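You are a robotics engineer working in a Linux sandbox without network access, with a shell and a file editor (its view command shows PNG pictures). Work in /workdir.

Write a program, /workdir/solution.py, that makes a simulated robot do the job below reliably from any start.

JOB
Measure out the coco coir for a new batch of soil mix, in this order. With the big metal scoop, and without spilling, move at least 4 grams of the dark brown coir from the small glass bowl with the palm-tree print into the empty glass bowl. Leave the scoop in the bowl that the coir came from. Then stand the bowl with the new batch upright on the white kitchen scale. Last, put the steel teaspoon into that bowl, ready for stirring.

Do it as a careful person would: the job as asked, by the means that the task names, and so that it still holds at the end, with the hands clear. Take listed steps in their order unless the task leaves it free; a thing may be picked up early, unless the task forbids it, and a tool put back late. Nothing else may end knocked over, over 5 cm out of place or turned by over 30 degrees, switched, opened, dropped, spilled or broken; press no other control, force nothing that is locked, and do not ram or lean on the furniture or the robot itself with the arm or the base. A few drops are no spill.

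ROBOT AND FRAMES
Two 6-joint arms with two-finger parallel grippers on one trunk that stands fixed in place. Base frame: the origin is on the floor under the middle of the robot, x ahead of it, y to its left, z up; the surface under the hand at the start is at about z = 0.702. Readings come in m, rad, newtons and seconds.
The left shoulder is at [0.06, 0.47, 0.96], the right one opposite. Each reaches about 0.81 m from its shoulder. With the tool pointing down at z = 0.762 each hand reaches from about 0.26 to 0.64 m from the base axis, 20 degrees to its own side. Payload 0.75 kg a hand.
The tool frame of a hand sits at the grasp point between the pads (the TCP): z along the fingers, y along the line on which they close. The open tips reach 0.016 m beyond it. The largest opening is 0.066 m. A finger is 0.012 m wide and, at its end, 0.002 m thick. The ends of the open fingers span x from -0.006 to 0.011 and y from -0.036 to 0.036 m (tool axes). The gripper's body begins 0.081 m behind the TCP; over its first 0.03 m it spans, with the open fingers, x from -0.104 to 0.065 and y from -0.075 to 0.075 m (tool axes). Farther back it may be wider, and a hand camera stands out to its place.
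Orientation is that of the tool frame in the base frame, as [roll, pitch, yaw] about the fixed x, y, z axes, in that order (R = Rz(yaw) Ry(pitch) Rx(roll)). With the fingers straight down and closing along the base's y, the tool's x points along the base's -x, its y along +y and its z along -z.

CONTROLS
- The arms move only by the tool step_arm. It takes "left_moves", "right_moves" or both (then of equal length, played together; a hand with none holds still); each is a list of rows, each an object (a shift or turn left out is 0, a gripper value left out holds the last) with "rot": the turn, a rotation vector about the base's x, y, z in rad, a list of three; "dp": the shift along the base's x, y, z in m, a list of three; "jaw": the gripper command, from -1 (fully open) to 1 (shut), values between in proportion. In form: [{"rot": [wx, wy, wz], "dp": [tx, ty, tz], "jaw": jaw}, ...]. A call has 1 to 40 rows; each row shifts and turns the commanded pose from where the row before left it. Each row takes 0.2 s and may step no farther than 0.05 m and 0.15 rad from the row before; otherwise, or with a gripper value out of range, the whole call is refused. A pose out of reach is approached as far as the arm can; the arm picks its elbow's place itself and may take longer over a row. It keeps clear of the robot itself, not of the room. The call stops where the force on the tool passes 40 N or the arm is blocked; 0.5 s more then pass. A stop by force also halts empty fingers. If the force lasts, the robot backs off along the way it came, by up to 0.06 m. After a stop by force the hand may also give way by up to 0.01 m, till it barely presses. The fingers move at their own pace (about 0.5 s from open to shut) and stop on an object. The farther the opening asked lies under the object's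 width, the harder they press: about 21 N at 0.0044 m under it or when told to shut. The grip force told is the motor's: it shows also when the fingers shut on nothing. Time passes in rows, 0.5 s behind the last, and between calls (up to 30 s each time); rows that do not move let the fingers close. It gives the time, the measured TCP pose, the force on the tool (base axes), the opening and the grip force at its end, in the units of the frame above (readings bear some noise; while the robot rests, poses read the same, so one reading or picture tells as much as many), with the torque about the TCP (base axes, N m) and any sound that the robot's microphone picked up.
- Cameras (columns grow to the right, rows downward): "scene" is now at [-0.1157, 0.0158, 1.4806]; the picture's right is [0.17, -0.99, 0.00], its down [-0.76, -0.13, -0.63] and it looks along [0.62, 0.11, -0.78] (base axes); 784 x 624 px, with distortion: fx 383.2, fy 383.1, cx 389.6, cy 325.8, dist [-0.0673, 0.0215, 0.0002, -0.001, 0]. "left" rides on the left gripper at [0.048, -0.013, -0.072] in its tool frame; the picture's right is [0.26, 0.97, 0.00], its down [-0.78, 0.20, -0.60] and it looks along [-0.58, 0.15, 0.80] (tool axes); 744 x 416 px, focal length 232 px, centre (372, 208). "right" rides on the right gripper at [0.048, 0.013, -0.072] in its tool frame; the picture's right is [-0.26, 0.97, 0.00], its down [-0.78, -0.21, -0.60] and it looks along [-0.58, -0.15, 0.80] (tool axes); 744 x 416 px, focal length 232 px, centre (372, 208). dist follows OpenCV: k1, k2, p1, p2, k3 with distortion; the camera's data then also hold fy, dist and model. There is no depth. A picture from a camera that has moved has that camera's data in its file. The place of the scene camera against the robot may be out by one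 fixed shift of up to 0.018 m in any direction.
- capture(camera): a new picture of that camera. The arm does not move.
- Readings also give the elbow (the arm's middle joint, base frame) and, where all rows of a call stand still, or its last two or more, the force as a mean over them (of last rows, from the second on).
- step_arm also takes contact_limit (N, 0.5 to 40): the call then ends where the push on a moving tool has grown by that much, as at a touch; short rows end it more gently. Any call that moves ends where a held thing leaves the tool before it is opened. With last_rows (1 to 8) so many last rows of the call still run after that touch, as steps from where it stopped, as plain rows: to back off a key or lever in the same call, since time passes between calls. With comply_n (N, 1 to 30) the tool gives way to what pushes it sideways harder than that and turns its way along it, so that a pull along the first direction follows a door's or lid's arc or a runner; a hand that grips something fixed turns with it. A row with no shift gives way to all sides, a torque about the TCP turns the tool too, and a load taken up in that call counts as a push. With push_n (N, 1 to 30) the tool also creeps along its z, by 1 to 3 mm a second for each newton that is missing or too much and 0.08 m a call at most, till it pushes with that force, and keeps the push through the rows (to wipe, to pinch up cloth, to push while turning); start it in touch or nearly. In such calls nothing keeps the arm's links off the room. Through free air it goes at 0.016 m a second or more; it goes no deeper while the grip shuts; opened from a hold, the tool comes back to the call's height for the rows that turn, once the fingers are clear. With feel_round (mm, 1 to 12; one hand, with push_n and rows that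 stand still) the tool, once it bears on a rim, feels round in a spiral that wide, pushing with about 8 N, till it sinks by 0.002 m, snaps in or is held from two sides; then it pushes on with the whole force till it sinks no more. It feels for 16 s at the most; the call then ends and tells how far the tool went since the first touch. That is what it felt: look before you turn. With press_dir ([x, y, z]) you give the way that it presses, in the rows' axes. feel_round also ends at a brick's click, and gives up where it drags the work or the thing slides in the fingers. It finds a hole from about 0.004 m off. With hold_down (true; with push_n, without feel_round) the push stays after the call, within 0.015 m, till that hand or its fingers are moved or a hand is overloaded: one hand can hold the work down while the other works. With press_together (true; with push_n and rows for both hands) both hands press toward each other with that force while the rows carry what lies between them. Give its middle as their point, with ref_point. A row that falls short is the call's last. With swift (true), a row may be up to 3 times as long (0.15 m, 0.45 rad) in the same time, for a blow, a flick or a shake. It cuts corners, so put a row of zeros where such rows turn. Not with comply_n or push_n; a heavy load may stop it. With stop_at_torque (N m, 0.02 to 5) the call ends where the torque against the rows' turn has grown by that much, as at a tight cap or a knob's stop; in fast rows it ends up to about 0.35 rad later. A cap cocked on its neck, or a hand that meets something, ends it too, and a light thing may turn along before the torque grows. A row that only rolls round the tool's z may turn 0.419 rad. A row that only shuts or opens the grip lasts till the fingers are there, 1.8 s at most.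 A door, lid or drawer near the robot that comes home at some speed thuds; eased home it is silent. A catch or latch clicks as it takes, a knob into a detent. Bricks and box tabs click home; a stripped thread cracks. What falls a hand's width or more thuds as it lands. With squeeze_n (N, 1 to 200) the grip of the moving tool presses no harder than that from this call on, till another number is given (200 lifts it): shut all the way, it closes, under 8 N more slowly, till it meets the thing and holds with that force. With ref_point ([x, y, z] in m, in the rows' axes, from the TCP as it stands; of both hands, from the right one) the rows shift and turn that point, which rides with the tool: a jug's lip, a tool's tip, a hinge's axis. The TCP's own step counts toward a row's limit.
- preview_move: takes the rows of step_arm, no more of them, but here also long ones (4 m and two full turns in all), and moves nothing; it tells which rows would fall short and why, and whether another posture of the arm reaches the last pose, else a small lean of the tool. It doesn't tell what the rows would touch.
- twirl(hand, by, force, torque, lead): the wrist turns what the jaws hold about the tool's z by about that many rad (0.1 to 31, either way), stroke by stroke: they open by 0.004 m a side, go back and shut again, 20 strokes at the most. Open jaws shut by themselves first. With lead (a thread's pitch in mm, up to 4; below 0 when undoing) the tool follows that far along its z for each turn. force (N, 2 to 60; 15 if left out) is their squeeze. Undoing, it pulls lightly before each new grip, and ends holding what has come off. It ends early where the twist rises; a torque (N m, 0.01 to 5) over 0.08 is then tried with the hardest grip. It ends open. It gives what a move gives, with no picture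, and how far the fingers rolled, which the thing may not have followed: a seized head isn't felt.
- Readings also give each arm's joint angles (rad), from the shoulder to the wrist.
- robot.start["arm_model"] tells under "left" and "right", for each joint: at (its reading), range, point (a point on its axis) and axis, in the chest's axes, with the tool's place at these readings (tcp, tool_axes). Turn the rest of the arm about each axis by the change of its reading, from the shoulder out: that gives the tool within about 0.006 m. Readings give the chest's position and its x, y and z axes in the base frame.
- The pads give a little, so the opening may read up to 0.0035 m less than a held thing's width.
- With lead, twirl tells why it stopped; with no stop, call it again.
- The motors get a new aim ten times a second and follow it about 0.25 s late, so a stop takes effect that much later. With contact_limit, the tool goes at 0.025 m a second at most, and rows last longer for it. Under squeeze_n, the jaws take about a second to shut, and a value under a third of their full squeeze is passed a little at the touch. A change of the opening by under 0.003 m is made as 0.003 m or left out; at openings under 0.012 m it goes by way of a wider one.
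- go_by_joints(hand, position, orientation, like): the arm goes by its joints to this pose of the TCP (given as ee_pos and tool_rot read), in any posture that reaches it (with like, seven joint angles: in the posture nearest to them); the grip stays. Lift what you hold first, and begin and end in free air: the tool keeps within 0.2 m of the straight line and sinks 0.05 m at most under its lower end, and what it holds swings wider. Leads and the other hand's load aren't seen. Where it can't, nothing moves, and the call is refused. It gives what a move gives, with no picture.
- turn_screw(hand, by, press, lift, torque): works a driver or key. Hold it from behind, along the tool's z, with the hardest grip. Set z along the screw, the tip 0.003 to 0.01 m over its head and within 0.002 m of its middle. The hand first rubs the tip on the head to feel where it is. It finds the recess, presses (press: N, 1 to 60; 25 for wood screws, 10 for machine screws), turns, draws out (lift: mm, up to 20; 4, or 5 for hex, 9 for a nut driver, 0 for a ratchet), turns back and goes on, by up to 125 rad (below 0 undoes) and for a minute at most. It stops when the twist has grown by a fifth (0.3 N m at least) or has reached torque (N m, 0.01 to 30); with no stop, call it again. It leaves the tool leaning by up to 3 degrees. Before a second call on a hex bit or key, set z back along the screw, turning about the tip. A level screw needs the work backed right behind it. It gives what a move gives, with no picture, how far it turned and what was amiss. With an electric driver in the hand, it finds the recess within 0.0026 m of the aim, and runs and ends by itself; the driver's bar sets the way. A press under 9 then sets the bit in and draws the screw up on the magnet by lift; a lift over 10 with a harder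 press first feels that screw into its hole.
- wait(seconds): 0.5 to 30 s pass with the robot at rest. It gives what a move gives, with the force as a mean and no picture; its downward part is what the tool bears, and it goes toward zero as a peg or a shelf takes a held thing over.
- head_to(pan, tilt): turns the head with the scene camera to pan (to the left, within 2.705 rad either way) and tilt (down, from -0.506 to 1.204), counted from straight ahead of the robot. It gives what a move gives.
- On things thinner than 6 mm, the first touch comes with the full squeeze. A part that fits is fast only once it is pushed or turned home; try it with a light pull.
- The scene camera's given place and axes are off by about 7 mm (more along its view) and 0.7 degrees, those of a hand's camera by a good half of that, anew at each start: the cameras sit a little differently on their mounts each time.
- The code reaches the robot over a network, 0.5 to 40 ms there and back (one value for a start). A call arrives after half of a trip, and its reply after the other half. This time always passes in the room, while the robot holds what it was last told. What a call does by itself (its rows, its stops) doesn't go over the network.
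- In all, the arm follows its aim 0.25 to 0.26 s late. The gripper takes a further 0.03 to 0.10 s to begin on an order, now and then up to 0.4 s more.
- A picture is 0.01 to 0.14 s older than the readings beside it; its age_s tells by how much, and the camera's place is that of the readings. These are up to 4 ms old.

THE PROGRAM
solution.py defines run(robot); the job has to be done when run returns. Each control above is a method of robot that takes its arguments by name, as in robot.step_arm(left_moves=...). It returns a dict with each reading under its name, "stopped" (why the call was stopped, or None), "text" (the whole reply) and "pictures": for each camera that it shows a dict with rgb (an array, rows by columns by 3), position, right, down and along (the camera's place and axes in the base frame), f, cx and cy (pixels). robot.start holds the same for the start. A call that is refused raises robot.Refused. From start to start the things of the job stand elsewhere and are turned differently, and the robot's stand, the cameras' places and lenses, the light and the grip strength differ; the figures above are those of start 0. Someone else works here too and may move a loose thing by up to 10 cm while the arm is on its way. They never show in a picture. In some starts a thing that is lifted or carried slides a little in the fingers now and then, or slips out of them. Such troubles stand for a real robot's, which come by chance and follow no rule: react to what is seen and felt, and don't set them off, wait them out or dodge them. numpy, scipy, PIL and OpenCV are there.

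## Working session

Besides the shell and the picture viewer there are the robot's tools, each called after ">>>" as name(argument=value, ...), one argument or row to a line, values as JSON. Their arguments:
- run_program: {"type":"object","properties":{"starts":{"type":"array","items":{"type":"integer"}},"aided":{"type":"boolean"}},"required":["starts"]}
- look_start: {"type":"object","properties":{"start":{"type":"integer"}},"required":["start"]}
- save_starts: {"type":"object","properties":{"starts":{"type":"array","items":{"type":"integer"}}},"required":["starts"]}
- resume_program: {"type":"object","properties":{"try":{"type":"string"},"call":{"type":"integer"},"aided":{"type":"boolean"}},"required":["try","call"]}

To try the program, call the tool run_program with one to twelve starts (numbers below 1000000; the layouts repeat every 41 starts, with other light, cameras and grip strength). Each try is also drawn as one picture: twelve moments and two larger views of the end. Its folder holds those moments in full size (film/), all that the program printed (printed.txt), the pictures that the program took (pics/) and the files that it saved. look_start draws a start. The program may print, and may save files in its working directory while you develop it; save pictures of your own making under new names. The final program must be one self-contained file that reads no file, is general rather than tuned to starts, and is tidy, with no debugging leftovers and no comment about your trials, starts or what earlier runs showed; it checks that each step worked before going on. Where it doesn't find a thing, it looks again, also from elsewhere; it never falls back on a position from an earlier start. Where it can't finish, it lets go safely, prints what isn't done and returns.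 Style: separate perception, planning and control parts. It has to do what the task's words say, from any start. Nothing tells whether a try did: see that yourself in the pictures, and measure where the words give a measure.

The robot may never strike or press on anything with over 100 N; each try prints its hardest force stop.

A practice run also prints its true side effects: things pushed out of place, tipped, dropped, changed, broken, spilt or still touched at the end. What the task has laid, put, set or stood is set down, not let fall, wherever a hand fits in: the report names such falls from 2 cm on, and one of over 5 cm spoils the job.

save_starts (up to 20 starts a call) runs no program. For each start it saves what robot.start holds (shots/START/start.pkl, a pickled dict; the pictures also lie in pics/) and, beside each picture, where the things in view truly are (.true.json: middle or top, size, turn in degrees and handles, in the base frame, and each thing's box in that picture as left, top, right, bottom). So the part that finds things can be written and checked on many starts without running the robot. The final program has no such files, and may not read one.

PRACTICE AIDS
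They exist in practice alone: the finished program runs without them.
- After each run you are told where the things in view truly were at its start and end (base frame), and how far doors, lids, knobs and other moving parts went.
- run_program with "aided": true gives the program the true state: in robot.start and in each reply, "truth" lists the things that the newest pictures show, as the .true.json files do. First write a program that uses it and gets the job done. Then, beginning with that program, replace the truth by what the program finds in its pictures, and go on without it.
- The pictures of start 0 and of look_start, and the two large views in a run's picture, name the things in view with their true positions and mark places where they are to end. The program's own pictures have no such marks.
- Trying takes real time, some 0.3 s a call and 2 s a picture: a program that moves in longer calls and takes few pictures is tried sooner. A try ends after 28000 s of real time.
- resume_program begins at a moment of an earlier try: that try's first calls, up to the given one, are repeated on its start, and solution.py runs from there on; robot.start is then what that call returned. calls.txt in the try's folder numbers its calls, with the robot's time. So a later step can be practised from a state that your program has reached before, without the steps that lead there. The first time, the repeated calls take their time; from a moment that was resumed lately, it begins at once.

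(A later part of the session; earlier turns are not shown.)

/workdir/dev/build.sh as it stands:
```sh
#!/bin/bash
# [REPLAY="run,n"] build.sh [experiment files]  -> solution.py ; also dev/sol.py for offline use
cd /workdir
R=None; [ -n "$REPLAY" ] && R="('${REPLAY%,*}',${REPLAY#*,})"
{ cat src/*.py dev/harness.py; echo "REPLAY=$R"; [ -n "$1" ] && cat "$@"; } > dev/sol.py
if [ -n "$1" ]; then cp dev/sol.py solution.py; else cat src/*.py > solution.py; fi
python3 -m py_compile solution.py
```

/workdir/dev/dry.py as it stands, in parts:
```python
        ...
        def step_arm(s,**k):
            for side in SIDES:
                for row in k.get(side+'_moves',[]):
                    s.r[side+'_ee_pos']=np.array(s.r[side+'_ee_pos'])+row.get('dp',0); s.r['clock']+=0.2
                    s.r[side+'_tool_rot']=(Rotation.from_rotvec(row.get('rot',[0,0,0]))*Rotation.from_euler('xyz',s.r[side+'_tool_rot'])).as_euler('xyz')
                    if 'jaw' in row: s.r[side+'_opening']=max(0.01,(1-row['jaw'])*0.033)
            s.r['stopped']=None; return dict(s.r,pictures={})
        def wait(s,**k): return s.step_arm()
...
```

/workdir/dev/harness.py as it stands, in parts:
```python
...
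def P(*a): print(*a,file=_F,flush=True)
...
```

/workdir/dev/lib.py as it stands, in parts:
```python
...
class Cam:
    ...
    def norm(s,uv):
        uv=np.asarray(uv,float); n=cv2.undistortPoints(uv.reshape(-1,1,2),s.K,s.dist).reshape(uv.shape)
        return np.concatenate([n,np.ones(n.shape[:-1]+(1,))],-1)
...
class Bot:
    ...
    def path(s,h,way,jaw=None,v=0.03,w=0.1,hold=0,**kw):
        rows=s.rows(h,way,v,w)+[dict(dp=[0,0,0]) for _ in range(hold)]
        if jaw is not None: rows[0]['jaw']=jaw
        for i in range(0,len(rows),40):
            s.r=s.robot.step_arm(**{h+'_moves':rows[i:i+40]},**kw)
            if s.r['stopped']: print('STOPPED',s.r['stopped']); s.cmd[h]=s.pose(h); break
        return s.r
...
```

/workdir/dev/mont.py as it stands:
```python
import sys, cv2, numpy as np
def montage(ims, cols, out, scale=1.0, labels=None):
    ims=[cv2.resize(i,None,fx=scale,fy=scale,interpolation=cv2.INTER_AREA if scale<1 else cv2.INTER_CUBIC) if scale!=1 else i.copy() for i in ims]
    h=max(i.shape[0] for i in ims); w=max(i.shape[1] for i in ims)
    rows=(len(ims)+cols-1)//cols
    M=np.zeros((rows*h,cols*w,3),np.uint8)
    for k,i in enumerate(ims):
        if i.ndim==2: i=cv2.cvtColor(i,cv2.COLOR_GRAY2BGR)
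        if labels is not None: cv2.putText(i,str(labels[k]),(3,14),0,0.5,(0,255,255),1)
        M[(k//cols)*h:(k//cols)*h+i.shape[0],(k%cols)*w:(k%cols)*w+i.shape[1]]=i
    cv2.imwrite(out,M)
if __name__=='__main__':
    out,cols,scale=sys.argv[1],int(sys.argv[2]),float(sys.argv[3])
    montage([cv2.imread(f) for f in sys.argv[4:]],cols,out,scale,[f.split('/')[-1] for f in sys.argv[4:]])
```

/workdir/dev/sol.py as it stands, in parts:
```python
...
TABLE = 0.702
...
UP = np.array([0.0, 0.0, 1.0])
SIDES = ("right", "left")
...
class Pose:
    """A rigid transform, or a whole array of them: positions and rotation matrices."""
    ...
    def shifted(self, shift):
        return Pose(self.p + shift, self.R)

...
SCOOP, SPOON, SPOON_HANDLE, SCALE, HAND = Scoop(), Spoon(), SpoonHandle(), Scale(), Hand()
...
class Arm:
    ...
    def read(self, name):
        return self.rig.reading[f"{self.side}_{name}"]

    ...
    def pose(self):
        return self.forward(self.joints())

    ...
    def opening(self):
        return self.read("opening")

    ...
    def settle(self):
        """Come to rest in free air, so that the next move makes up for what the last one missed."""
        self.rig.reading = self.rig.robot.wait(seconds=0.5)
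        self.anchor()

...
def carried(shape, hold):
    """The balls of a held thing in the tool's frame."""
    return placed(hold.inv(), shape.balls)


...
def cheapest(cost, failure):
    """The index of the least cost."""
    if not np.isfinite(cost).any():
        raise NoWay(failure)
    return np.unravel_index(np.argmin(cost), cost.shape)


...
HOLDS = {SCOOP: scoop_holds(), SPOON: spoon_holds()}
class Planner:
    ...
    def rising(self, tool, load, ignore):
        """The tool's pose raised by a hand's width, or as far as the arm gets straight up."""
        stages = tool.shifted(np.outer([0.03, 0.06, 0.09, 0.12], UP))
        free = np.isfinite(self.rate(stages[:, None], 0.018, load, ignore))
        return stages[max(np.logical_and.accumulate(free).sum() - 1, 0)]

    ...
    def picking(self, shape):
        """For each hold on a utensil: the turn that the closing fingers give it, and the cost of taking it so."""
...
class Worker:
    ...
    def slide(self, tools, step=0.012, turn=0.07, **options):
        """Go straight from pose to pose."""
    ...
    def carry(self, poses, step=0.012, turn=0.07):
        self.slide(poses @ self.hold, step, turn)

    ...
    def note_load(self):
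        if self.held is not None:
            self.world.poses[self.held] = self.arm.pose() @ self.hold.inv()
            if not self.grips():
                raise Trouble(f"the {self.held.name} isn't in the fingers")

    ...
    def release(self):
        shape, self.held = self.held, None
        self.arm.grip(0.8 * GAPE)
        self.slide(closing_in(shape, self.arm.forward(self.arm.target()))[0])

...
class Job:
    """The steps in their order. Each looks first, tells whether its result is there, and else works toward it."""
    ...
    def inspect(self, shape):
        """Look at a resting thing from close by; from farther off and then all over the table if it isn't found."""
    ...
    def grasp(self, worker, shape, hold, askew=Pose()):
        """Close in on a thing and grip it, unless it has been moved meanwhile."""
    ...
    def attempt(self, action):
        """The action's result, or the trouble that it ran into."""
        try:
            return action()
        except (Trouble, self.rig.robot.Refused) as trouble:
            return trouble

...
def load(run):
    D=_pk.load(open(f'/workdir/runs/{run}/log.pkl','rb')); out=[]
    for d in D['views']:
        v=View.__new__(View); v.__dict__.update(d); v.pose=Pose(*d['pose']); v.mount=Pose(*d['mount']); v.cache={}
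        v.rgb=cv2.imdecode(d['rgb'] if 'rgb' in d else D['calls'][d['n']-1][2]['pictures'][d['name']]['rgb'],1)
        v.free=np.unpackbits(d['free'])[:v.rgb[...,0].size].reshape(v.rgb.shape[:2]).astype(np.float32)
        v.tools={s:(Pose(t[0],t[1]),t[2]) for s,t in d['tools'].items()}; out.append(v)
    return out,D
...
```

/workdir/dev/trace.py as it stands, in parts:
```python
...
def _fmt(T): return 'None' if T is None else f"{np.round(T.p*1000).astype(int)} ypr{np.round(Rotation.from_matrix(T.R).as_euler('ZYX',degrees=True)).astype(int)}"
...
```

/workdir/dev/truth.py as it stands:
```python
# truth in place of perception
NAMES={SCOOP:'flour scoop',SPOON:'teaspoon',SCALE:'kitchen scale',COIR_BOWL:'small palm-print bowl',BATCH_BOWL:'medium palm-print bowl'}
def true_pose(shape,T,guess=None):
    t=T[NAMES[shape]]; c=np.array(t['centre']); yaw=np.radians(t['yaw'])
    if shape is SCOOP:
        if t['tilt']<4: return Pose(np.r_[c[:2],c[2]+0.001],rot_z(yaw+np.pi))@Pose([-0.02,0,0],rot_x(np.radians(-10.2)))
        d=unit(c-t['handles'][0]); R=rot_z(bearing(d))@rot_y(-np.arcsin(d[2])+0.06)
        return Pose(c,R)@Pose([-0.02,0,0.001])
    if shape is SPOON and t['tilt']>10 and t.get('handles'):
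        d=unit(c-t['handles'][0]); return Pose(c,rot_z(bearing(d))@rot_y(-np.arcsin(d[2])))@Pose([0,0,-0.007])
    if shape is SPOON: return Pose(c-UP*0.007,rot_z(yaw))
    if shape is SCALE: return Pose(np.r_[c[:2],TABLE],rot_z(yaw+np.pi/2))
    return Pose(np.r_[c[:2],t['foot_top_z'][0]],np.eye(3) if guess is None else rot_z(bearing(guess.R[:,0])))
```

```bash
cd /workdir && python3 - <<'EOF'
import sys,glob,cv2; sys.path.insert(0,'dev')
from mont import montage
fs=sorted(glob.glob('runs/030_start*/display.png')); montage([cv2.imread(f) for f in fs],8,'view/m1.png',0.8,[f.split('/')[1][4:] for f in fs])
EOF
for r in 4 58 60 65 66; do echo "== $r"; sed -n '/add_spoon/,$p' runs/030_start$r/out.txt | grep -E "MOVED|->|TROUBLE|held" | cut -c1-135; done
```

```text
== 4
   MOVED 125 teaspoon [0.588, 0.11, 0.709] -135.0 -> [0.593, 0.099, 0.709] -120.0 tilt 18
   TROUBLE 125 the teaspoon isn't in the fingers
   TROUBLE 144 the left arm stopped: stopped in row 3 (left hand): the force on the tool changed by as much as was asked; the commanded
   MOVED 163 teaspoon [0.593, 0.099, 0.709] -120.0 -> [0.598, 0.096, 0.713] -88.0 tilt 80
   -> left open 0.0018 planned [-13  -1  18] ypr[  -3  -27 -174] err [1.302 1.2   4.88 ]
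   held teaspoon open 0.0018 F [ 5. -2. -4.] hold [-12   0  23] ypr[  -3  -27 -174] ([0.598, 0.093, 0.837], 79)
   held teaspoon open 0.0018 F [ 5. -4. -3.] hold [-12   0  23] ypr[  -3  -27 -174] ([0.356, 0.236, 0.869], 88)
   MOVED 190 teaspoon [0.36, 0.236, 0.773] -10.0 -> [0.374, 0.237, 0.76] -10.0 tilt 37
== 58
   TROUBLE 240 the teaspoon can't be picked up where it lies
   TROUBLE 247 the teaspoon can't be picked up where it lies
   TROUBLE 256 the teaspoon can't be picked up where it lies
   TROUBLE 263 the teaspoon can't be picked up where it lies
   TROUBLE 270 the teaspoon can't be picked up where it lies
   MOVED 288 teaspoon [0.606, 0.16, 0.709] -176.0 -> [0.607, 0.16, 0.709] -177.0 tilt 1
   -> left open 0.0046 planned [-3 -1 21] ypr[   3   27 -174] err [-0.744  0.956  1.802]
   MOVED 292 teaspoon [0.406, 0.042, 0.709] -152.0 -> [0.407, 0.041, 0.709] -152.0 tilt 0
   MOVED 294 flour scoop [0.428, -0.158, 0.789] -179.0 -> [0.428, -0.158, 0.789] -179.0 tilt 36
   MOVED 310 teaspoon [0.407, 0.041, 0.709] -152.0 -> [0.407, 0.041, 0.709] -152.0 tilt 1
   -> left open 0.0053 planned [-8  0 17] ypr[  0   0 180] err [-0.486  2.087  3.345]
STOPPED 311 stopped in row 8 (left hand): the held thing left the tool; the commanded pose is now the measured one
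   TROUBLE 311 the left arm stopped: stopped in row 8 (left hand): the held thing left the tool; the commanded pose is now the measured
   MOVED 330 flour scoop [0.428, -0.158, 0.789] -179.0 -> [0.428, -0.158, 0.789] -179.0 tilt 37
   MOVED 331 teaspoon [0.421, 0.045, 0.709] -154.0 -> [0.421, 0.045, 0.709] -154.0 tilt 9
   -> left open 0.0051 planned [-8  0 17] ypr[  0   0 180] err [-0.431  0.804  1.325]
STOPPED 332 stopped in row 11 (left hand): the held thing left the tool; the commanded pose is now the measured one
   TROUBLE 332 the left arm stopped: stopped in row 11 (left hand): the held thing left the tool; the commanded pose is now the measure
   MOVED 350 teaspoon [0.508, 0.075, 0.709] -168.0 -> [0.509, 0.075, 0.713] -164.0 tilt 81
   -> left open 0.0019 planned [-8 -1 17] ypr[   0    0 -175] err [0.797 2.245 1.898]
   held teaspoon open 0.0019 F [ 13. -12.  -4.] hold [-7  1 19] ypr[   0    0 -174] ([0.506, 0.074, 0.822], 85)
   held teaspoon open 0.0019 F [ 6. -4. -5.] hold [-7  1 19] ypr[   0    0 -174] ([0.365, 0.208, 0.859], 92)
   MOVED 377 teaspoon [0.368, 0.209, 0.777] 46.0 -> [0.383, 0.227, 0.759] 64.0 tilt 32
== 60
   -> left open 0.0052 planned [-1  0 20] ypr[  0  36 180] err [-0.688 -0.704  2.309]
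   MOVED 410 flour scoop [0.438, -0.209, 0.789] -118.0 -> [0.438, -0.209, 0.789] -118.0 tilt 38
   MOVED 428 teaspoon [0.364, 0.003, 0.709] -164.0 -> [0.365, 0.003, 0.709] -165.0 tilt 2
   -> left open 0.0052 planned [-8  0 17] ypr[  0   0 180] err [-1.232  1.473  2.855]
STOPPED 429 stopped in row 9 (left hand): the held thing left the tool; the commanded pose is now the measured one
   TROUBLE 429 the left arm stopped: stopped in row 9 (left hand): the held thing left the tool; the commanded pose is now the measured
   MOVED 448 flour scoop [0.439, -0.209, 0.789] -118.0 -> [0.439, -0.209, 0.789] -118.0 tilt 39
   TROUBLE 448 the left arm stopped: stopped in row 3 (left hand): the force on the tool changed by as much as was asked; the commanded
   MOVED 467 teaspoon [0.395, 0.019, 0.709] -160.0 -> [0.395, 0.018, 0.713] -156.0 tilt 85
   -> left open 0.0018 planned [-11   0  18] ypr[  0 -15 180] err [-0.259  3.193  2.657]
   held teaspoon open 0.0018 F [ 5. -6. -4.] hold [-11   3  21] ypr[  -1  -15 -179] ([0.398, 0.015, 0.838], 84)
   held teaspoon open 0.0018 F [ 5. -5. -4.] hold [-11   3  21] ypr[  -1  -15 -179] ([0.307, 0.192, 0.866], 93)
   MOVED 494 teaspoon [0.304, 0.19, 0.775] -14.0 -> [0.324, 0.188, 0.759] -4.0 tilt 32
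== 65
   MOVED 320 teaspoon [0.555, 0.108, 0.709] -69.0 -> [0.557, 0.108, 0.709] -70.0 tilt 2
   -> left open 0.005 planned [-11   0  18] ypr[  0 -15 180] err [0.913 1.852 1.192]
STOPPED 321 stopped in row 5 (left hand): the held thing left the tool; the commanded pose is now the measured one
   TROUBLE 321 the left arm stopped: stopped in row 5 (left hand): the held thing left the tool; the commanded pose is now the measured
   -> left open 0.005 planned [-11   0  18] ypr[  0 -15 180] err [ 0.229 -1.194  0.058]
   held teaspoon open 0.005 F [10. -7. -4.] hold [-11  -1  18] ypr[   0  -15 -180] ([0.546, 0.113, 0.828], 22)
   held teaspoon open 0.0018 F [ 4. -3. -4.] hold [-11  -1  18] ypr[   0  -15 -180] ([0.297, 0.237, 0.863], 97)
   MOVED 368 teaspoon [0.302, 0.236, 0.771] 22.0 -> [0.32, 0.243, 0.76] 21.0 tilt 30
== 66
   MOVED 317 teaspoon [0.537, -0.013, 0.709] 134.0 -> [0.508, -0.066, 0.709] 130.0 tilt 0
   TROUBLE 320 the teaspoon isn't in the fingers
   MOVED 341 teaspoon [0.508, -0.066, 0.709] 130.0 -> [0.511, -0.061, 0.709] 144.0 tilt 8
   -> right open 0.0046 planned [15  1 20] ypr[ -1  15 175] err [ 0.242 -1.835  2.978]
   MOVED 345 teaspoon [0.304, -0.025, 0.71] -90.0 -> [0.303, -0.024, 0.709] -90.0 tilt 5
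   MOVED 346 flour scoop [0.435, -0.214, 0.789] -118.0 -> [0.435, -0.214, 0.789] -118.0 tilt 41
   MOVED 364 teaspoon [0.303, -0.024, 0.709] -90.0 -> [0.302, -0.025, 0.709] -89.0 tilt 7
   -> left open 0.0059 planned [-11   0  19] ypr[180  15 180] err [ 0.93  -0.048  0.707]
   held teaspoon open 0.0059 F [ 2. -5. -4.] hold [-10   0  20] ypr[180  15 180] ([0.303, -0.028, 0.835], 7)
   held teaspoon open 0.0059 F [-1.  2.  1.] hold [-10   0  20] ypr[180  15 180] ([0.312, 0.212, 0.861], 40)
   MOVED 391 teaspoon [0.314, 0.208, 0.777] -44.0 -> [0.327, 0.197, 0.759] -43.0 tilt 30
```

View /workdir/view/m1.png

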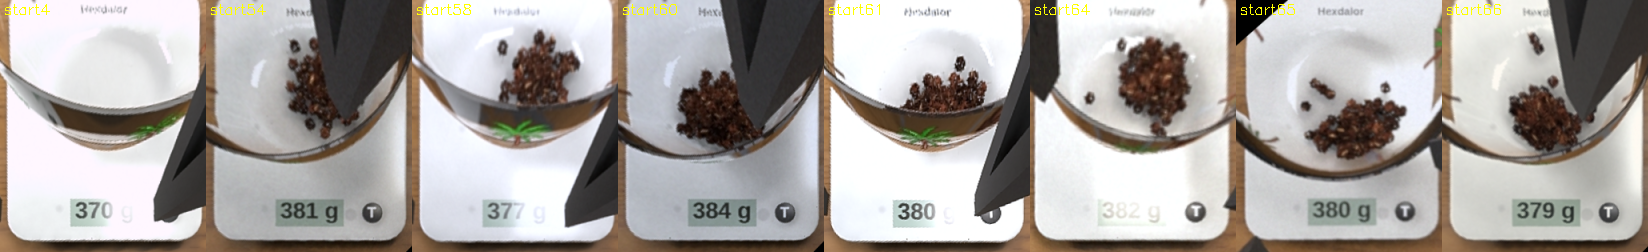

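```bash
cd /workdir && export OMP_NUM_THREADS=1 OPENBLAS_NUM_THREADS=1 && cat > dev/w12.py <<'EOF'
# every grip on the teaspoon: where the true spoon sat in the tool, and what followed
import sys,glob,pickle; sys.path.insert(0,'/workdir/dev')
from sol import *
for run in sorted(sum((glob.glob(f'/workdir/runs/{p}*/log.pkl') for p in sys.argv[1:]),[])):
    D=pickle.load(open(run,'rb')); C=D['calls']; sp=None
    for k,(n,kw,r) in enumerate(C):
        before=sp
        for t in r.get('truth') or []:
            if t['name']=='teaspoon': sp=t
        for side in SIDES:
            rows=kw.get(side+'_moves')
            if rows and rows[0].get('jaw')==1.0 and before and np.linalg.norm(np.array(before['centre'])-r[side+'_ee_pos'])<0.06:
                T=Pose(r[side+'_ee_pos'],Rotation.from_euler('xyz',r[side+'_tool_rot']).as_matrix()); seq=[]
                for n2,kw2,r2 in C[k+1:]:
                    rows2=kw2.get(side+'_moves')
                    if rows2 and 'jaw' in rows2[0]: break
                    if rows2: seq.append(f"{r2[side+'_opening']*1000:.1f}"+('!' if r2['stopped'] else ''))
                print(run.split('/')[3].ljust(12),k+1,side[0],f"gf {r[side+'_gripper_force']:.0f} op {r[side+'_opening']*1000:.1f} tilt {sp['tilt']:2d} Fz {r[side+'_contact_force'][2]:5.1f} tcpz {(T.p[2]-TABLE)*1000:.0f} lean {np.degrees(np.arcsin(T.R[2,0])):3.0f} roll {np.degrees(np.arcsin(T.R[2,1])):3.0f} t{r['clock']:.0f}",' '.join(seq[:5]))
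EOF
python3 dev/w12.py 019 020 021 022 029 030
```

```text
021_start2   270 l gf 27 op 1.9 tilt 86 Fz   4.6 tcpz 26 lean -29 roll  -4 t547 1.9 1.9 1.9 1.9
021_start3   288 l gf 33 op 4.4 tilt  1 Fz   7.8 tcpz 25 lean -37 roll  -0 t597 4.4 4.4
021_start3   310 l gf 33 op 1.8 tilt 87 Fz   3.3 tcpz 21 lean  17 roll  -0 t637 1.8 1.8 1.8 1.8
022_start10  249 l gf 33 op 5.4 tilt  2 Fz   4.2 tcpz 22 lean -28 roll  -2 t512 5.4 5.4 5.4 5.4
022_start18  266 l gf 22 op 1.8 tilt 90 Fz   5.1 tcpz 20 lean -27 roll  -2 t526 1.8 2.1 2.1 2.1
022_start4   245 l gf 31 op 1.8 tilt 75 Fz   7.5 tcpz 16 lean -23 roll  14 t499 1.8 1.8 1.8 1.8
022_start8   244 l gf 31 op 5.7 tilt  1 Fz   6.6 tcpz 21 lean -27 roll   1 t499 5.7 5.7 5.7 5.7
022_start9   207 l gf 28 op 5.3 tilt  4 Fz   6.0 tcpz 21 lean -27 roll  -3 t418 5.3 5.5 5.5 5.5
029_start11  475 l gf 21 op 2.1 tilt 92 Fz   5.5 tcpz 20 lean -14 roll  -0 t1054 2.1 2.1 2.1 2.1
029_start15  448 l gf 23 op 4.6 tilt 21 Fz   7.9 tcpz 26 lean -37 roll   6 t887 4.6 4.6
029_start15  470 l gf 23 op 5.1 tilt 19 Fz   5.5 tcpz 20 lean  14 roll   0 t924 5.1 5.1 5.1 4.8 4.8
029_start21  317 l gf 23 op 2.0 tilt 90 Fz   3.1 tcpz 23 lean -29 roll  -0 t641 2.0 2.0 2.0 2.0
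029_start30  399 l gf 26 op 5.5 tilt  4 Fz   5.1 tcpz 21 lean -28 roll   5 t768 0.0
029_start30  418 l gf 25 op 5.3 tilt 19 Fz   4.7 tcpz 17 lean -15 roll   4 t799 5.3 5.3 5.3 5.3
029_start33  419 l gf 24 op 1.6 tilt 86 Fz   4.7 tcpz 17 lean  -0 roll  -4 t866 1.9 1.9 1.6 1.9 1.9
029_start5   520 l gf 21 op 2.0 tilt 91 Fz   6.9 tcpz 22 lean -38 roll  -2 t1056 2.0 2.0 2.0 2.0
030_start4   125 l gf 23 op 0.0 tilt 18 Fz   4.9 tcpz 17 lean -23 roll  14 t231 
030_start4   163 l gf 31 op 1.8 tilt 80 Fz   6.6 tcpz 13 lean  23 roll -11 t293 1.8 1.8 1.8 1.8 1.8
030_start54  455 l gf 33 op 5.5 tilt  2 Fz   5.3 tcpz 22 lean -27 roll  -2 t936 5.7 5.7 5.7 5.7
030_start58  288 l gf 30 op 4.6 tilt  1 Fz   5.4 tcpz 25 lean -29 roll  -3 t569 4.6 4.6
030_start58  310 l gf 31 op 5.3 tilt  1 Fz   7.0 tcpz 19 lean  -3 roll  -1 t604 0.0!
030_start58  331 l gf 30 op 5.1 tilt  9 Fz   8.1 tcpz 18 lean  -3 roll   1 t631 0.0!
030_start58  350 l gf 30 op 1.9 tilt 81 Fz   6.6 tcpz 18 lean  -3 roll  -5 t661 1.9 1.9 1.9 1.9
030_start60  406 l gf 32 op 5.2 tilt  0 Fz   7.5 tcpz 16 lean -34 roll   5 t838 5.0 5.0
030_start60  428 l gf 33 op 5.2 tilt  2 Fz   6.5 tcpz 17 lean  -3 roll   2 t876 0.0!
030_start60  467 l gf 33 op 1.8 tilt 85 Fz   4.9 tcpz 15 lean  12 roll   0 t933 1.8 1.8 1.8 1.8
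030_start61  338 l gf 32 op 1.6 tilt 90 Fz   6.5 tcpz 17 lean  -1 roll  -1 t664 1.6 1.6 1.6 1.3 1.3
030_start64  332 l gf 32 op 5.3 tilt 19 Fz   6.2 tcpz 27 lean -29 roll  -4 t659 5.3 5.3 5.3 5.3
030_start65  320 l gf 32 op 5.0 tilt  2 Fz   3.2 tcpz 17 lean  16 roll  -5 t664 0.0!
030_start65  341 l gf 32 op 5.0 tilt 18 Fz   6.6 tcpz 16 lean  15 roll  -5 t694 5.0 1.8 1.8 1.8 1.8
030_start66  341 r gf 23 op 4.6 tilt  8 Fz   4.6 tcpz 22 lean -12 roll   6 t686 4.6 4.6
030_start66  364 l gf 23 op 5.9 tilt  7 Fz   5.0 tcpz 18 lean -15 roll   0 t727 5.9 5.9 5.9 5.9
```

```bash
cd /workdir && for r in 029_start{30,15,12,33,21} 030_start{54,58,60,61,64,65,66}; do echo -n "$r: "; grep -E "in_hand|grasp|release" runs/$r/out.txt | sed -E 's/.*in_hand (s|b).* ([0-9]+)deg.*/\1\2/; s/.*grasp (.).*/G\1/; s/.*release/|/' | tr '\n' ' '; echo; done; python3 - <<'EOF'
import pickle
for run,k in (('030_start58',311),('030_start58',332),('030_start60',429),('030_start65',321),('029_start30',400)):
    D=pickle.load(open(f'/workdir/runs/{run}/log.pkl','rb')); n,kw,r=D['calls'][k-1]; r0=D['calls'][k-2][2]
    print(run,len(kw['left_moves']),[round(x,4) for x in kw['left_moves'][0]['dp']],r0['left_ee_pos'],r['left_ee_pos'],r['clock']-r0['clock'],[l for l in r['text'].split('\n') if 'sound' in l or 'hear' in l or 'thud' in l],[(t['centre'],t['tilt']) for t in r['truth'] if t['name']=='teaspoon'])
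EOF
```

```text
029_start30: Gs | Gs s3 s3 s6 s1 s7 s2 s0 s1 s1 s3 s3 s0 s3 s1 s2 s1 s1 | Gb b6 b1 | Gt Gt | 
029_start15: Gs s5 s1 s1 s2 s1 s1 s1 s1 s3 s3 s0 s1 s2 s2 s2 s1 s0 s1 s1 s2 s2 s0 | Gb b9 b2 | Gt | Gt | 
029_start12: Gs | Gs s5 s1 s8 s2 s1 s3 s2 s2 s2 s5 s5 s1 s1 s1 s1 s1 s1 | Gb b8 b3 | Gt 
029_start33: Gs Gs | Gs s27 s5 s2 s1 s0 s1 s0 s1 s1 s0 s1 s0 s1 s1 s1 s1 s1 | Gb b7 b2 | Gt | 
029_start21: Gs s4 s7 s1 s1 s2 s1 s1 s1 s2 s0 s2 s1 | Gb b6 b1 | Gt | 
030_start54: Gs s4 s4 s2 s1 s1 s3 s1 s2 s1 s1 s3 s1 s4 s2 s2 s2 s1 s0 s2 s0 s2 s0 | Gb b7 b1 | Gt | 
030_start58: Gs s4 s3 s3 s3 s3 s1 s2 | Gb b9 b4 | Gt | Gt Gt Gt | 
030_start60: Gs s8 s2    #11 in_hand scoop v30-33 None ev - other 0.26/126  2.6s s53 s18 s3 | Gs s2 s1 s2 s1 s0 s2 s1 s1 s1 s7 s1 s0 | Gb b6 b1 | Gt | Gt Gt Gt | 
030_start61: Gs | Gs s4 s2 s0 s2 s0 s1 s0 s1 s2 s0 s1 s0 | Gb b6 b1 | Gt | 
030_start64: Gs Gs s17 s6 s3 s2 s1 s1 s1 s5 s3 s1 s2 s0 | Gb b6 b2 | Gt | 
030_start65: Gs s5 s4 s17 s1 s1 s3 s1 s1 s2 s1 s1 s1 | Gb b6 b5 | Gt Gt | 
030_start66: Gs s1 s2 s1 s1 s1 s1 s0 s1 s1 s1 s1 s0 | Gb b8 b2 | Gt Gt | Gt | 
030_start58 11 [0.0018, -0.002, 0.0273] [0.4135, 0.0391, 0.7213] [0.4136, 0.0425, 0.7905] 2.3999999999999773 [] [([0.421, 0.045, 0.709], 13)]
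030_start58 11 [0.002, -0.0022, 0.0276] [0.4272, 0.0432, 0.7195] [0.4273, 0.0458, 0.833] 3.300000000000068 [] [([0.508, 0.075, 0.709], 0)]
030_start60 11 [0.0019, -0.0025, 0.0277] [0.3746, 0.0063, 0.7194] [0.3761, 0.0075, 0.8047] 2.7999999999999545 [] [([0.395, 0.019, 0.709], 5)]
030_start65 10 [0.0024, -0.0012, 0.029] [0.5496, 0.1093, 0.7189] [0.5463, 0.1135, 0.7679] 2.1000000000000227 [] [([0.549, 0.114, 0.709], 18)]
029_start30 11 [0.0021, -0.0006, 0.0278] [0.6247, 0.2033, 0.723] [0.6262, 0.2041, 0.837] 2.699999999999932 [] [([0.611, 0.221, 0.772], 42)]
```

```bash
cd /workdir && export OMP_NUM_THREADS=1 OPENBLAS_NUM_THREADS=1 && cat > dev/x7.py <<'EOF'
# teaspoon grips under different squeezes
def _fill(self):
    w=self.left; self.inspect(SPOON); res={}
    for k in range(24):
        sq=(5,10,200)[k%3]
        try:
            askew,cost=w.plan.picking(SPOON); j=cheapest(cost,'no grip')[0]; hold=HOLDS[SPOON][0][j]
            self.rig.robot.step_arm(left_moves=[{'dp':[0,0,0]}],squeeze_n=sq); self.world.failed_grips.clear()
            seq=[]; self.grasp(w,SPOON,hold,askew[j]); seq.append(w.arm.opening()); gf=w.arm.read('gripper_force')
            w.slide(w.plan.rising(w.arm.pose(),carried(SPOON,w.hold),(SPOON,w.mate.arm))); seq.append(w.arm.opening())
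            self.rig.reading=self.rig.robot.wait(seconds=10); w.note_load(); seq.append(w.arm.opening())
            w.carry(w.origin.shifted(UP*0.02)); w.arm.settle(); w.carry(w.origin.shifted(UP*0.002),0.006); seq.append(w.arm.opening()); w.release(); out='ok'
        except Trouble as e:
            out='LOST '+str(e)[-30:]; self.attempt(w.withdraw)
            if self.attempt(lambda:self.inspect(SPOON) and None): self.attempt(lambda:self.inspect(SPOON) and None)
        P('test',sq,out,np.round(np.array(seq)*1000,1),'gf',gf if seq else '',_fmt(hold))
    raise EndOfLog
Job.fill=_fill
Job.attempt=_attempt
_run1=run
def run(robot):
    try: _run1(robot)
    except EndOfLog: pass
EOF
dev/build.sh dev/truth.py dev/trace.py dev/x7.py; grep -n "EndOfLog" dev/harness.py | head -3
```

```text
7:class EndOfLog(BaseException): pass
35:                if n0!=name: raise EndOfLog(f'diverged at {s.n+1}: {n0} vs {name}')
39:            elif s._r is None: raise EndOfLog('end of log')
```

>>> run_program(
  starts=[33,61,54,9],
  aided=true,
)

```text
start 33: the program ran to its end; ended at 877 s after 466 calls; force stops 0; side effects: none; picture: runs/031_start33/film.png
truly, at the start (base frame, m): flour scoop middle [0.252, -0.184, 0.723], turned -147.0 degrees; small palm-print bowl middle [0.46, -0.12, 0.738], turned -90.0 degrees; medium palm-print bowl middle [0.37, 0.05, 0.742], turned -90.0 degrees; kitchen scale pan top [0.338, 0.24, 0.72], turned -90.0 degrees; teaspoon middle [0.48, 0.15, 0.709], turned -90.0 degrees; kitchen scale middle [0.32, 0.24, 0.711], turned -90.0 degrees; kitchen scale tare button middle [0.234, 0.185, 0.721], slid to -0.0 (shut 0.0, open 0.002); small nursery pot middle [0.495, -0.32, 0.744], turned -90.0 degrees; plain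 glass tumbler middle [0.515, 0.425, 0.745], turned -20.0 degrees; small flamingo bowl middle [0.61, 0.295, 0.738], turned -35.0 degrees; potted climbing plant middle [0.69, -0.27, 0.815], turned -90.0 degrees; palm-print tumbler middle [0.64, 0.435, 0.745], turned 0.0 degrees
truly, at the end (base frame, m): flour scoop middle [0.252, -0.184, 0.723], turned -147.0 degrees; small palm-print bowl middle [0.46, -0.12, 0.738], turned -90.0 degrees; medium palm-print bowl middle [0.37, 0.05, 0.742], turned -90.0 degrees; kitchen scale pan top [0.338, 0.24, 0.72], turned -90.0 degrees; teaspoon middle [0.524, 0.124, 0.709], turned -144.0 degrees; small flamingo bowl middle [0.61, 0.295, 0.738], turned -35.0 degrees; kitchen scale middle [0.32, 0.24, 0.711], turned -90.0 degrees; plain glass tumbler middle [0.515, 0.425, 0.745], turned -20.0 degrees; kitchen scale tare button middle [0.234, 0.185, 0.721], slid to -0.0 (shut 0.0, open 0.002); big palm-print bowl middle [0.8, -0.006, 0.758], turned -90.0 degrees; paper cocktail parasol middle [0.821, 0.219, 0.83], turned -85.0 degrees; tall flamingo glass middle [0.829, 0.22, 0.782], turned -90.0 degrees; flamingo tumbler middle [0.842, 0.153, 0.745], turned -90.0 degrees; palm-print tumbler middle [0.64, 0.435, 0.745], turned 0.0 degrees; spotted paper straw middle [0.842, 0.215, 0.825], turned -88.0 degrees; flamingo stirrer middle [0.838, 0.229, 0.808], turned -89.0 degrees
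truly, parts that move: kitchen scale tare button slides from 0 (shut) to 2 (open) mm: -0 at the start, -0 to -0 on the way, -0 at the end

start 61: the program ran to its end; ended at 874 s after 471 calls; force stops 0; side effects: none; picture: runs/031_start61/film.png
truly, at the start (base frame, m): flour scoop middle [0.281, -0.253, 0.723], turned -136.0 degrees; small palm-print bowl middle [0.473, -0.173, 0.738], turned 177.0 degrees; medium palm-print bowl middle [0.42, 0.05, 0.742], turned -90.0 degrees; kitchen scale pan top [0.388, 0.24, 0.72], turned -90.0 degrees; teaspoon middle [0.53, 0.15, 0.709], turned -90.0 degrees; kitchen scale tare button middle [0.284, 0.185, 0.721], slid to -0.0 (shut 0.0, open 0.002); kitchen scale middle [0.37, 0.24, 0.711], turned -90.0 degrees; small nursery pot middle [0.545, -0.32, 0.744], turned -90.0 degrees; potted climbing plant middle [0.74, -0.27, 0.815], turned -90.0 degrees
truly, at the end (base frame, m): flour scoop middle [0.281, -0.253, 0.723], turned -136.0 degrees; small palm-print bowl middle [0.473, -0.173, 0.738], turned 177.0 degrees; medium palm-print bowl middle [0.365, 0.062, 0.742], turned -90.0 degrees; kitchen scale pan top [0.388, 0.24, 0.72], turned -90.0 degrees; teaspoon middle [0.55, 0.137, 0.709], turned -81.0 degrees; kitchen scale middle [0.37, 0.24, 0.711], turned -90.0 degrees; small flamingo bowl middle [0.66, 0.295, 0.738], turned -35.0 degrees; plain glass tumbler middle [0.565, 0.425, 0.745], turned -20.0 degrees; kitchen scale tare button middle [0.284, 0.185, 0.721], slid to -0.0 (shut 0.0, open 0.002); palm-print tumbler middle [0.69, 0.435, 0.745], turned 0.0 degrees; paper cocktail parasol middle [0.871, 0.219, 0.83], turned -85.0 degrees; tall flamingo glass middle [0.879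, 0.22, 0.782], turned -90.0 degrees; flamingo stirrer middle [0.888, 0.229, 0.808], turned -89.0 degrees; wooden spoon middle [0.3, -0.6, 0.71], turned -90.0 degrees; spotted paper straw middle [0.892, 0.215, 0.825], turned -88.0 degrees; potted tradescantia middle [0.859, 0.359, 0.863], turned -90.0 degrees
truly, parts that move: kitchen scale tare button slides from 0 (shut) to 2 (open) mm: -0 at the start, -0 to -0 on the way, -0 at the end

start 54: the program ran to its end; ended at 871 s after 476 calls; force stops 0; side effects: none; picture: runs/031_start54/film.png
truly, at the start (base frame, m): flour scoop middle [0.31, -0.22, 0.723], turned 90.0 degrees; small palm-print bowl middle [0.437, -0.21, 0.738], turned 86.0 degrees; medium palm-print bowl middle [0.37, 0.0, 0.742], turned -90.0 degrees; kitchen scale pan top [0.338, 0.19, 0.72], turned -90.0 degrees; teaspoon middle [0.542, 0.059, 0.709], turned -26.0 degrees; kitchen scale middle [0.32, 0.19, 0.711], turned -90.0 degrees; kitchen scale tare button middle [0.234, 0.135, 0.721], slid to -0.0 (shut 0.0, open 0.002); small nursery pot middle [0.495, -0.37, 0.744], turned -90.0 degrees; potted climbing plant middle [0.69, -0.32, 0.815], turned -90.0 degrees; small flamingo bowl middle [0.61, 0.245, 0.738], turned -35.0 degrees; plain glass tumbler middle [0.515, 0.375, 0.745], turned -20.0 degrees
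truly, at the end (base frame, m): flour scoop middle [0.31, -0.22, 0.723], turned 90.0 degrees; small palm-print bowl middle [0.437, -0.21, 0.738], turned 86.0 degrees; medium palm-print bowl middle [0.37, 0.0, 0.742], turned -90.0 degrees; kitchen scale pan top [0.338, 0.19, 0.72], turned -90.0 degrees; teaspoon middle [0.568, 0.088, 0.709], turned -4.0 degrees; small flamingo bowl middle [0.61, 0.245, 0.738], turned -35.0 degrees; kitchen scale middle [0.32, 0.19, 0.711], turned -90.0 degrees; kitchen scale tare button middle [0.234, 0.135, 0.721], slid to -0.0 (shut 0.0, open 0.002); paper cocktail parasol middle [0.821, 0.169, 0.83], turned -85.0 degrees; plain glass tumbler middle [0.515, 0.375, 0.745], turned -20.0 degrees; big palm-print bowl middle [0.8, -0.056, 0.758], turned -90.0 degrees; tall flamingo glass middle [0.829, 0.17, 0.782], turned -90.0 degrees; spotted paper straw middle [0.842, 0.165, 0.825], turned -88.0 degrees; flamingo stirrer middle [0.838, 0.179, 0.808], turned -89.0 degrees; flamingo tumbler middle [0.842, 0.103, 0.745], turned -90.0 degrees; palm-print tumbler middle [0.64, 0.385, 0.745], turned 0.0 degrees
truly, parts that move: kitchen scale tare button slides from 0 (shut) to 2 (open) mm: -0 at the start, -0 to -0 on the way, -0 at the end

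start 9: the program ran to its end; ended at 897 s after 472 calls; force stops 0; side effects: teaspoon was dropped, not set down; teaspoon was let fall 10 cm into its place; picture: runs/031_start9/film.png
truly, at the start (base frame, m): flour scoop middle [0.249, -0.136, 0.723], turned 92.0 degrees; small palm-print bowl middle [0.51, -0.12, 0.738], turned -90.0 degrees; medium palm-print bowl middle [0.42, 0.05, 0.742], turned -90.0 degrees; kitchen scale pan top [0.388, 0.24, 0.72], turned -90.0 degrees; teaspoon middle [0.603, 0.103, 0.709], turned -33.0 degrees; kitchen scale tare button middle [0.284, 0.185, 0.721], slid to -0.0 (shut 0.0, open 0.002); kitchen scale middle [0.37, 0.24, 0.711], turned -90.0 degrees; small nursery pot middle [0.545, -0.32, 0.744], turned -90.0 degrees
truly, at the end (base frame, m): flour scoop middle [0.249, -0.136, 0.723], turned 92.0 degrees; small palm-print bowl middle [0.51, -0.12, 0.738], turned -90.0 degrees; medium palm-print bowl middle [0.42, 0.05, 0.742], turned -90.0 degrees; kitchen scale pan top [0.388, 0.24, 0.72], turned -90.0 degrees; teaspoon middle [0.552, 0.165, 0.709], turned 41.0 degrees; small flamingo bowl middle [0.66, 0.295, 0.738], turned -35.0 degrees; kitchen scale middle [0.37, 0.24, 0.711], turned -90.0 degrees; kitchen scale tare button middle [0.284, 0.185, 0.721], slid to -0.0 (shut 0.0, open 0.002); plain glass tumbler middle [0.565, 0.425, 0.745], turned -20.0 degrees; palm-print tumbler middle [0.69, 0.435, 0.745], turned 0.0 degrees; paper cocktail parasol middle [0.871, 0.219, 0.83], turned -85.0 degrees; tall flamingo glass middle [0.879, 0.22, 0.782], turned -90.0 degrees; big palm-print bowl middle [0.85, -0.006, 0.758], turned -90.0 degrees; flamingo tumbler middle [0.892, 0.153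, 0.745], turned -90.0 degrees; spotted paper straw middle [0.892, 0.215, 0.825], turned -88.0 degrees; flamingo stirrer middle [0.888, 0.229, 0.808], turned -89.0 degrees
truly, parts that move: kitchen scale tare button slides from 0 (shut) to 2 (open) mm: -0 at the start, -0 to -0 on the way, -0 at the end
```

```bash
cd /workdir && for r in 33 61 54 9; do echo == $r; grep "^test" runs/031_start$r/out.txt | sort -s -k2,2n | cut -c6-70 | sed 's/ypr.*//; s/\[ *-[0-9]* .*//' | awk '{printf "%s; ", $0} END {print ""}' | sed 's/  */ /g'; done; grep -h "MOVED.*palm" runs/031_start61/out.txt | head -3
```

```text
== 33
5 ok [6.1 6.1 6.1 6.1] gf 6.6 ; 5 ok [6.1 6.4 6.4 6.4] gf 3.6 ; 5 ok [6.1 6.1 6.1 6.1] gf 5.6 ; 5 ok [6.1 6.1 6.1 6.1] gf 5.9 ; 5 ok [6.1 6.1 6.1 6.1] gf 6.6 ; 5 ok [5.8 5.8 5.8 5.8] gf 5.9 ; 5 ok [6.1 6.1 6.1 6.1] gf 5.3 ; 5 ok [2.9 2.9 2.9 2.9] gf 2.9 ; 10 ok [5.8 5.8 5.8 5.8] gf 10.1 ; 10 ok [5.8 5.8 5.8 5.8] gf 10.9 ; 10 ok [5.8 5.8 5.8 5.8] gf 11.6 ; 10 ok [5.8 5.8 5.8 5.8] gf 9.5 ; 10 ok [5.8 5.8 5.8 5.8] gf 10.0 ; 10 ok [5.4 2.6 2.6 2.6] gf 9.4 ; 10 ok [2.6 2.6 2.6 2.6] gf 10.2 ; 10 LOST he teaspoon isn't where it was [] gf ; 200 ok [5.4 5.4 5.4 5.4] gf 23.9 ; 200 ok [5.4 5.4 5.4 5.4] gf 24.9 ; 200 ok [5.4 5.4 5.4 5.4] gf 24.3 ; 200 ok [5.8 5.8 5.8 5.8] gf 24.1 ; 200 ok [5.1 5.1 5.1 5.1] gf 24.1 ; 200 LOST he teaspoon isn't where it was [] gf ; 200 LOST he teaspoon isn't where it was [] gf ; 200 ok [5.4 5.4 5.4 5.4] gf 23.9 ; 
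== 61
5 ok [6.2 6.2 6.2 6.2] gf 6.8 ; 5 ok [6. 6. 6. 6.] gf 7.3 ; 5 ok [6.2 6.2 6.2 6.2] gf 4.1 ; 5 ok [6.2 6.2 6.2 6.2] gf 7.4 ; 5 ok [6. 6. 6. 6.] gf 6.9 ; 5 ok [6. 5.7 5.7 5.7] gf 7.2 ; 5 ok [6. 6. 6. 6.] gf 7.0 ; 5 ok [6. 6. 6. 6.] gf 6.7 ; 10 ok [6. 6. 6. 6.] gf 10.4 ; 10 ok [6. 6. 6. 6.] gf 11.1 ; 10 ok [5.7 5.7 5.7 5.7] gf 9.9 ; 10 ok [5.7 5.7 5.7 5.7] gf 10.3 ; 10 ok [6. 6. 6. 6.] gf 10.8 ; 10 ok [5.7 5.7 5.7 5.7] gf 10.8 ; 10 ok [5.7 5.7 5.7 5.7] gf 11.3 ; 10 ok [6. 6. 6. 6.] gf 10.9 ; 200 ok [5.5 5.5 5.5 5.5] gf 32.9 ; 200 ok [5.7 5.7 5.7 5.7] gf 33.0 ; 200 ok [5.5 5.5 5.5 5.5] gf 33.1 ; 200 ok [5.5 5.5 5.5 5.5] gf 32.8 ; 200 ok [5.2 5.2 5.2 5.2] gf 33.1 ; 200 ok [5.5 5.5 5.2 5.2] gf 33.1 ; 200 ok [5.2 5.2 4.9 4.9] gf 33.4 ; 200 LOST , as far along as the tool got [] gf ; 
== 54
5 ok [6. 6. 6. 6.] gf 6.6 ; 5 ok [5.7 5.7 5.7 5.7] gf 7.5 ; 5 ok [5.5 5.7 5.5 5.5] gf 7.0 ; 5 LOST he teaspoon isn't where it was [] gf ; 5 LOST teaspoon isn't in the fingers [] gf ; 5 ok [2.5 2.5 2.5 2.5] gf 6.6 ; 5 ok [6.4 6.4 6.4 6.4] gf 6.8 ; 5 LOST he teaspoon isn't where it was [] gf ; 10 ok [5.5 5.5 5.5 5.5] gf 10.2 ; 10 ok [2.3 2.3 2.3 2.3] gf 10.8 ; 10 ok [5.1 5.1 5.1 5.1] gf 10.8 ; 10 ok [5.7 5.7 5.7 5.7] gf 11.2 ; 10 ok [5.5 5.5 5.5 5.5] gf 10.3 ; 10 LOST he teaspoon isn't where it was [] gf ; 10 LOST teaspoon isn't in the fingers [] gf ; 10 ok [2.3 2.3 2.3 2.3] gf 10.5 ; 200 ok [5.1 5.1 5.1 5.1] gf 32.1 ; 200 LOST he teaspoon isn't where it was [] gf ; 200 ok [4.8 1.8 1.8 1.8] gf 32.8 ; 200 ok [5.3 5.3 5.3 5.3] gf 33.3 ; 200 LOST , as far along as the tool got [] gf ; 200 ok [5.3 5.3 5.3 5.3] gf 32.9 ; 200 ok [1.8 1.8 1.8 1.8] gf 32.5 ; 200 LOST he teaspoon isn't where it was [] gf ; 
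== 9
5 ok [2.5 2.5 2.5 2.5] gf 7.2 ; 5 ok [2.1 2.1 2.1 2.1] gf 15.6 ; 5 ok [5.7 5.7 5.7 5.7] gf 5.7 ; 5 LOST teaspoon isn't in the fingers [5.9 5.9] gf 5.7 ; 5 LOST teaspoon isn't in the fingers [] gf ; 5 LOST he teaspoon isn't where it was [] gf ; 5 ok [2.5 2.5 2.5 2.5] gf 6.7 ; 5 LOST he teaspoon isn't where it was [] gf ; 10 LOST he teaspoon isn't where it was [] gf ; 10 LOST he teaspoon isn't where it was [] gf ; 10 ok [5.5 5.5 5.5 5.5] gf 11.0 ; 10 ok [5.9 5.9 5.9 6.1] gf 8.7 ; 10 ok [5.3 5.3 5.3 5.3] gf 11.6 ; 10 ok [5.7 2.3 2.3 2.3] gf 11.2 ; 10 LOST he teaspoon isn't where it was [] gf ; 10 ok [5.5 5.5 5.5 5.5] gf 12.0 ; 200 ok [5. 5. 5. 5.] gf 28.0 ; 200 ok [5.3 5.3 5.3 5.3] gf 27.6 ; 200 ok [5. 5. 5. 5.] gf 27.8 ; 200 ok [5.3 5.5 5.5 5.5] gf 28.0 ; 200 ok [2.1 1.9 1.9 1.9] gf 26.9 ; 200 LOST he teaspoon isn't where it was [] gf ; 200 ok [1.9 1.9 1.9 1.9] gf 28.0 ; 200 ok [1.9 1.9 1.9 1.9] gf 27.9 ; 
   MOVED 64 medium palm-print bowl [0.42, 0.05, 0.742] -90.0 -> [0.365, 0.062, 0.742] -90.0 tilt 0
```

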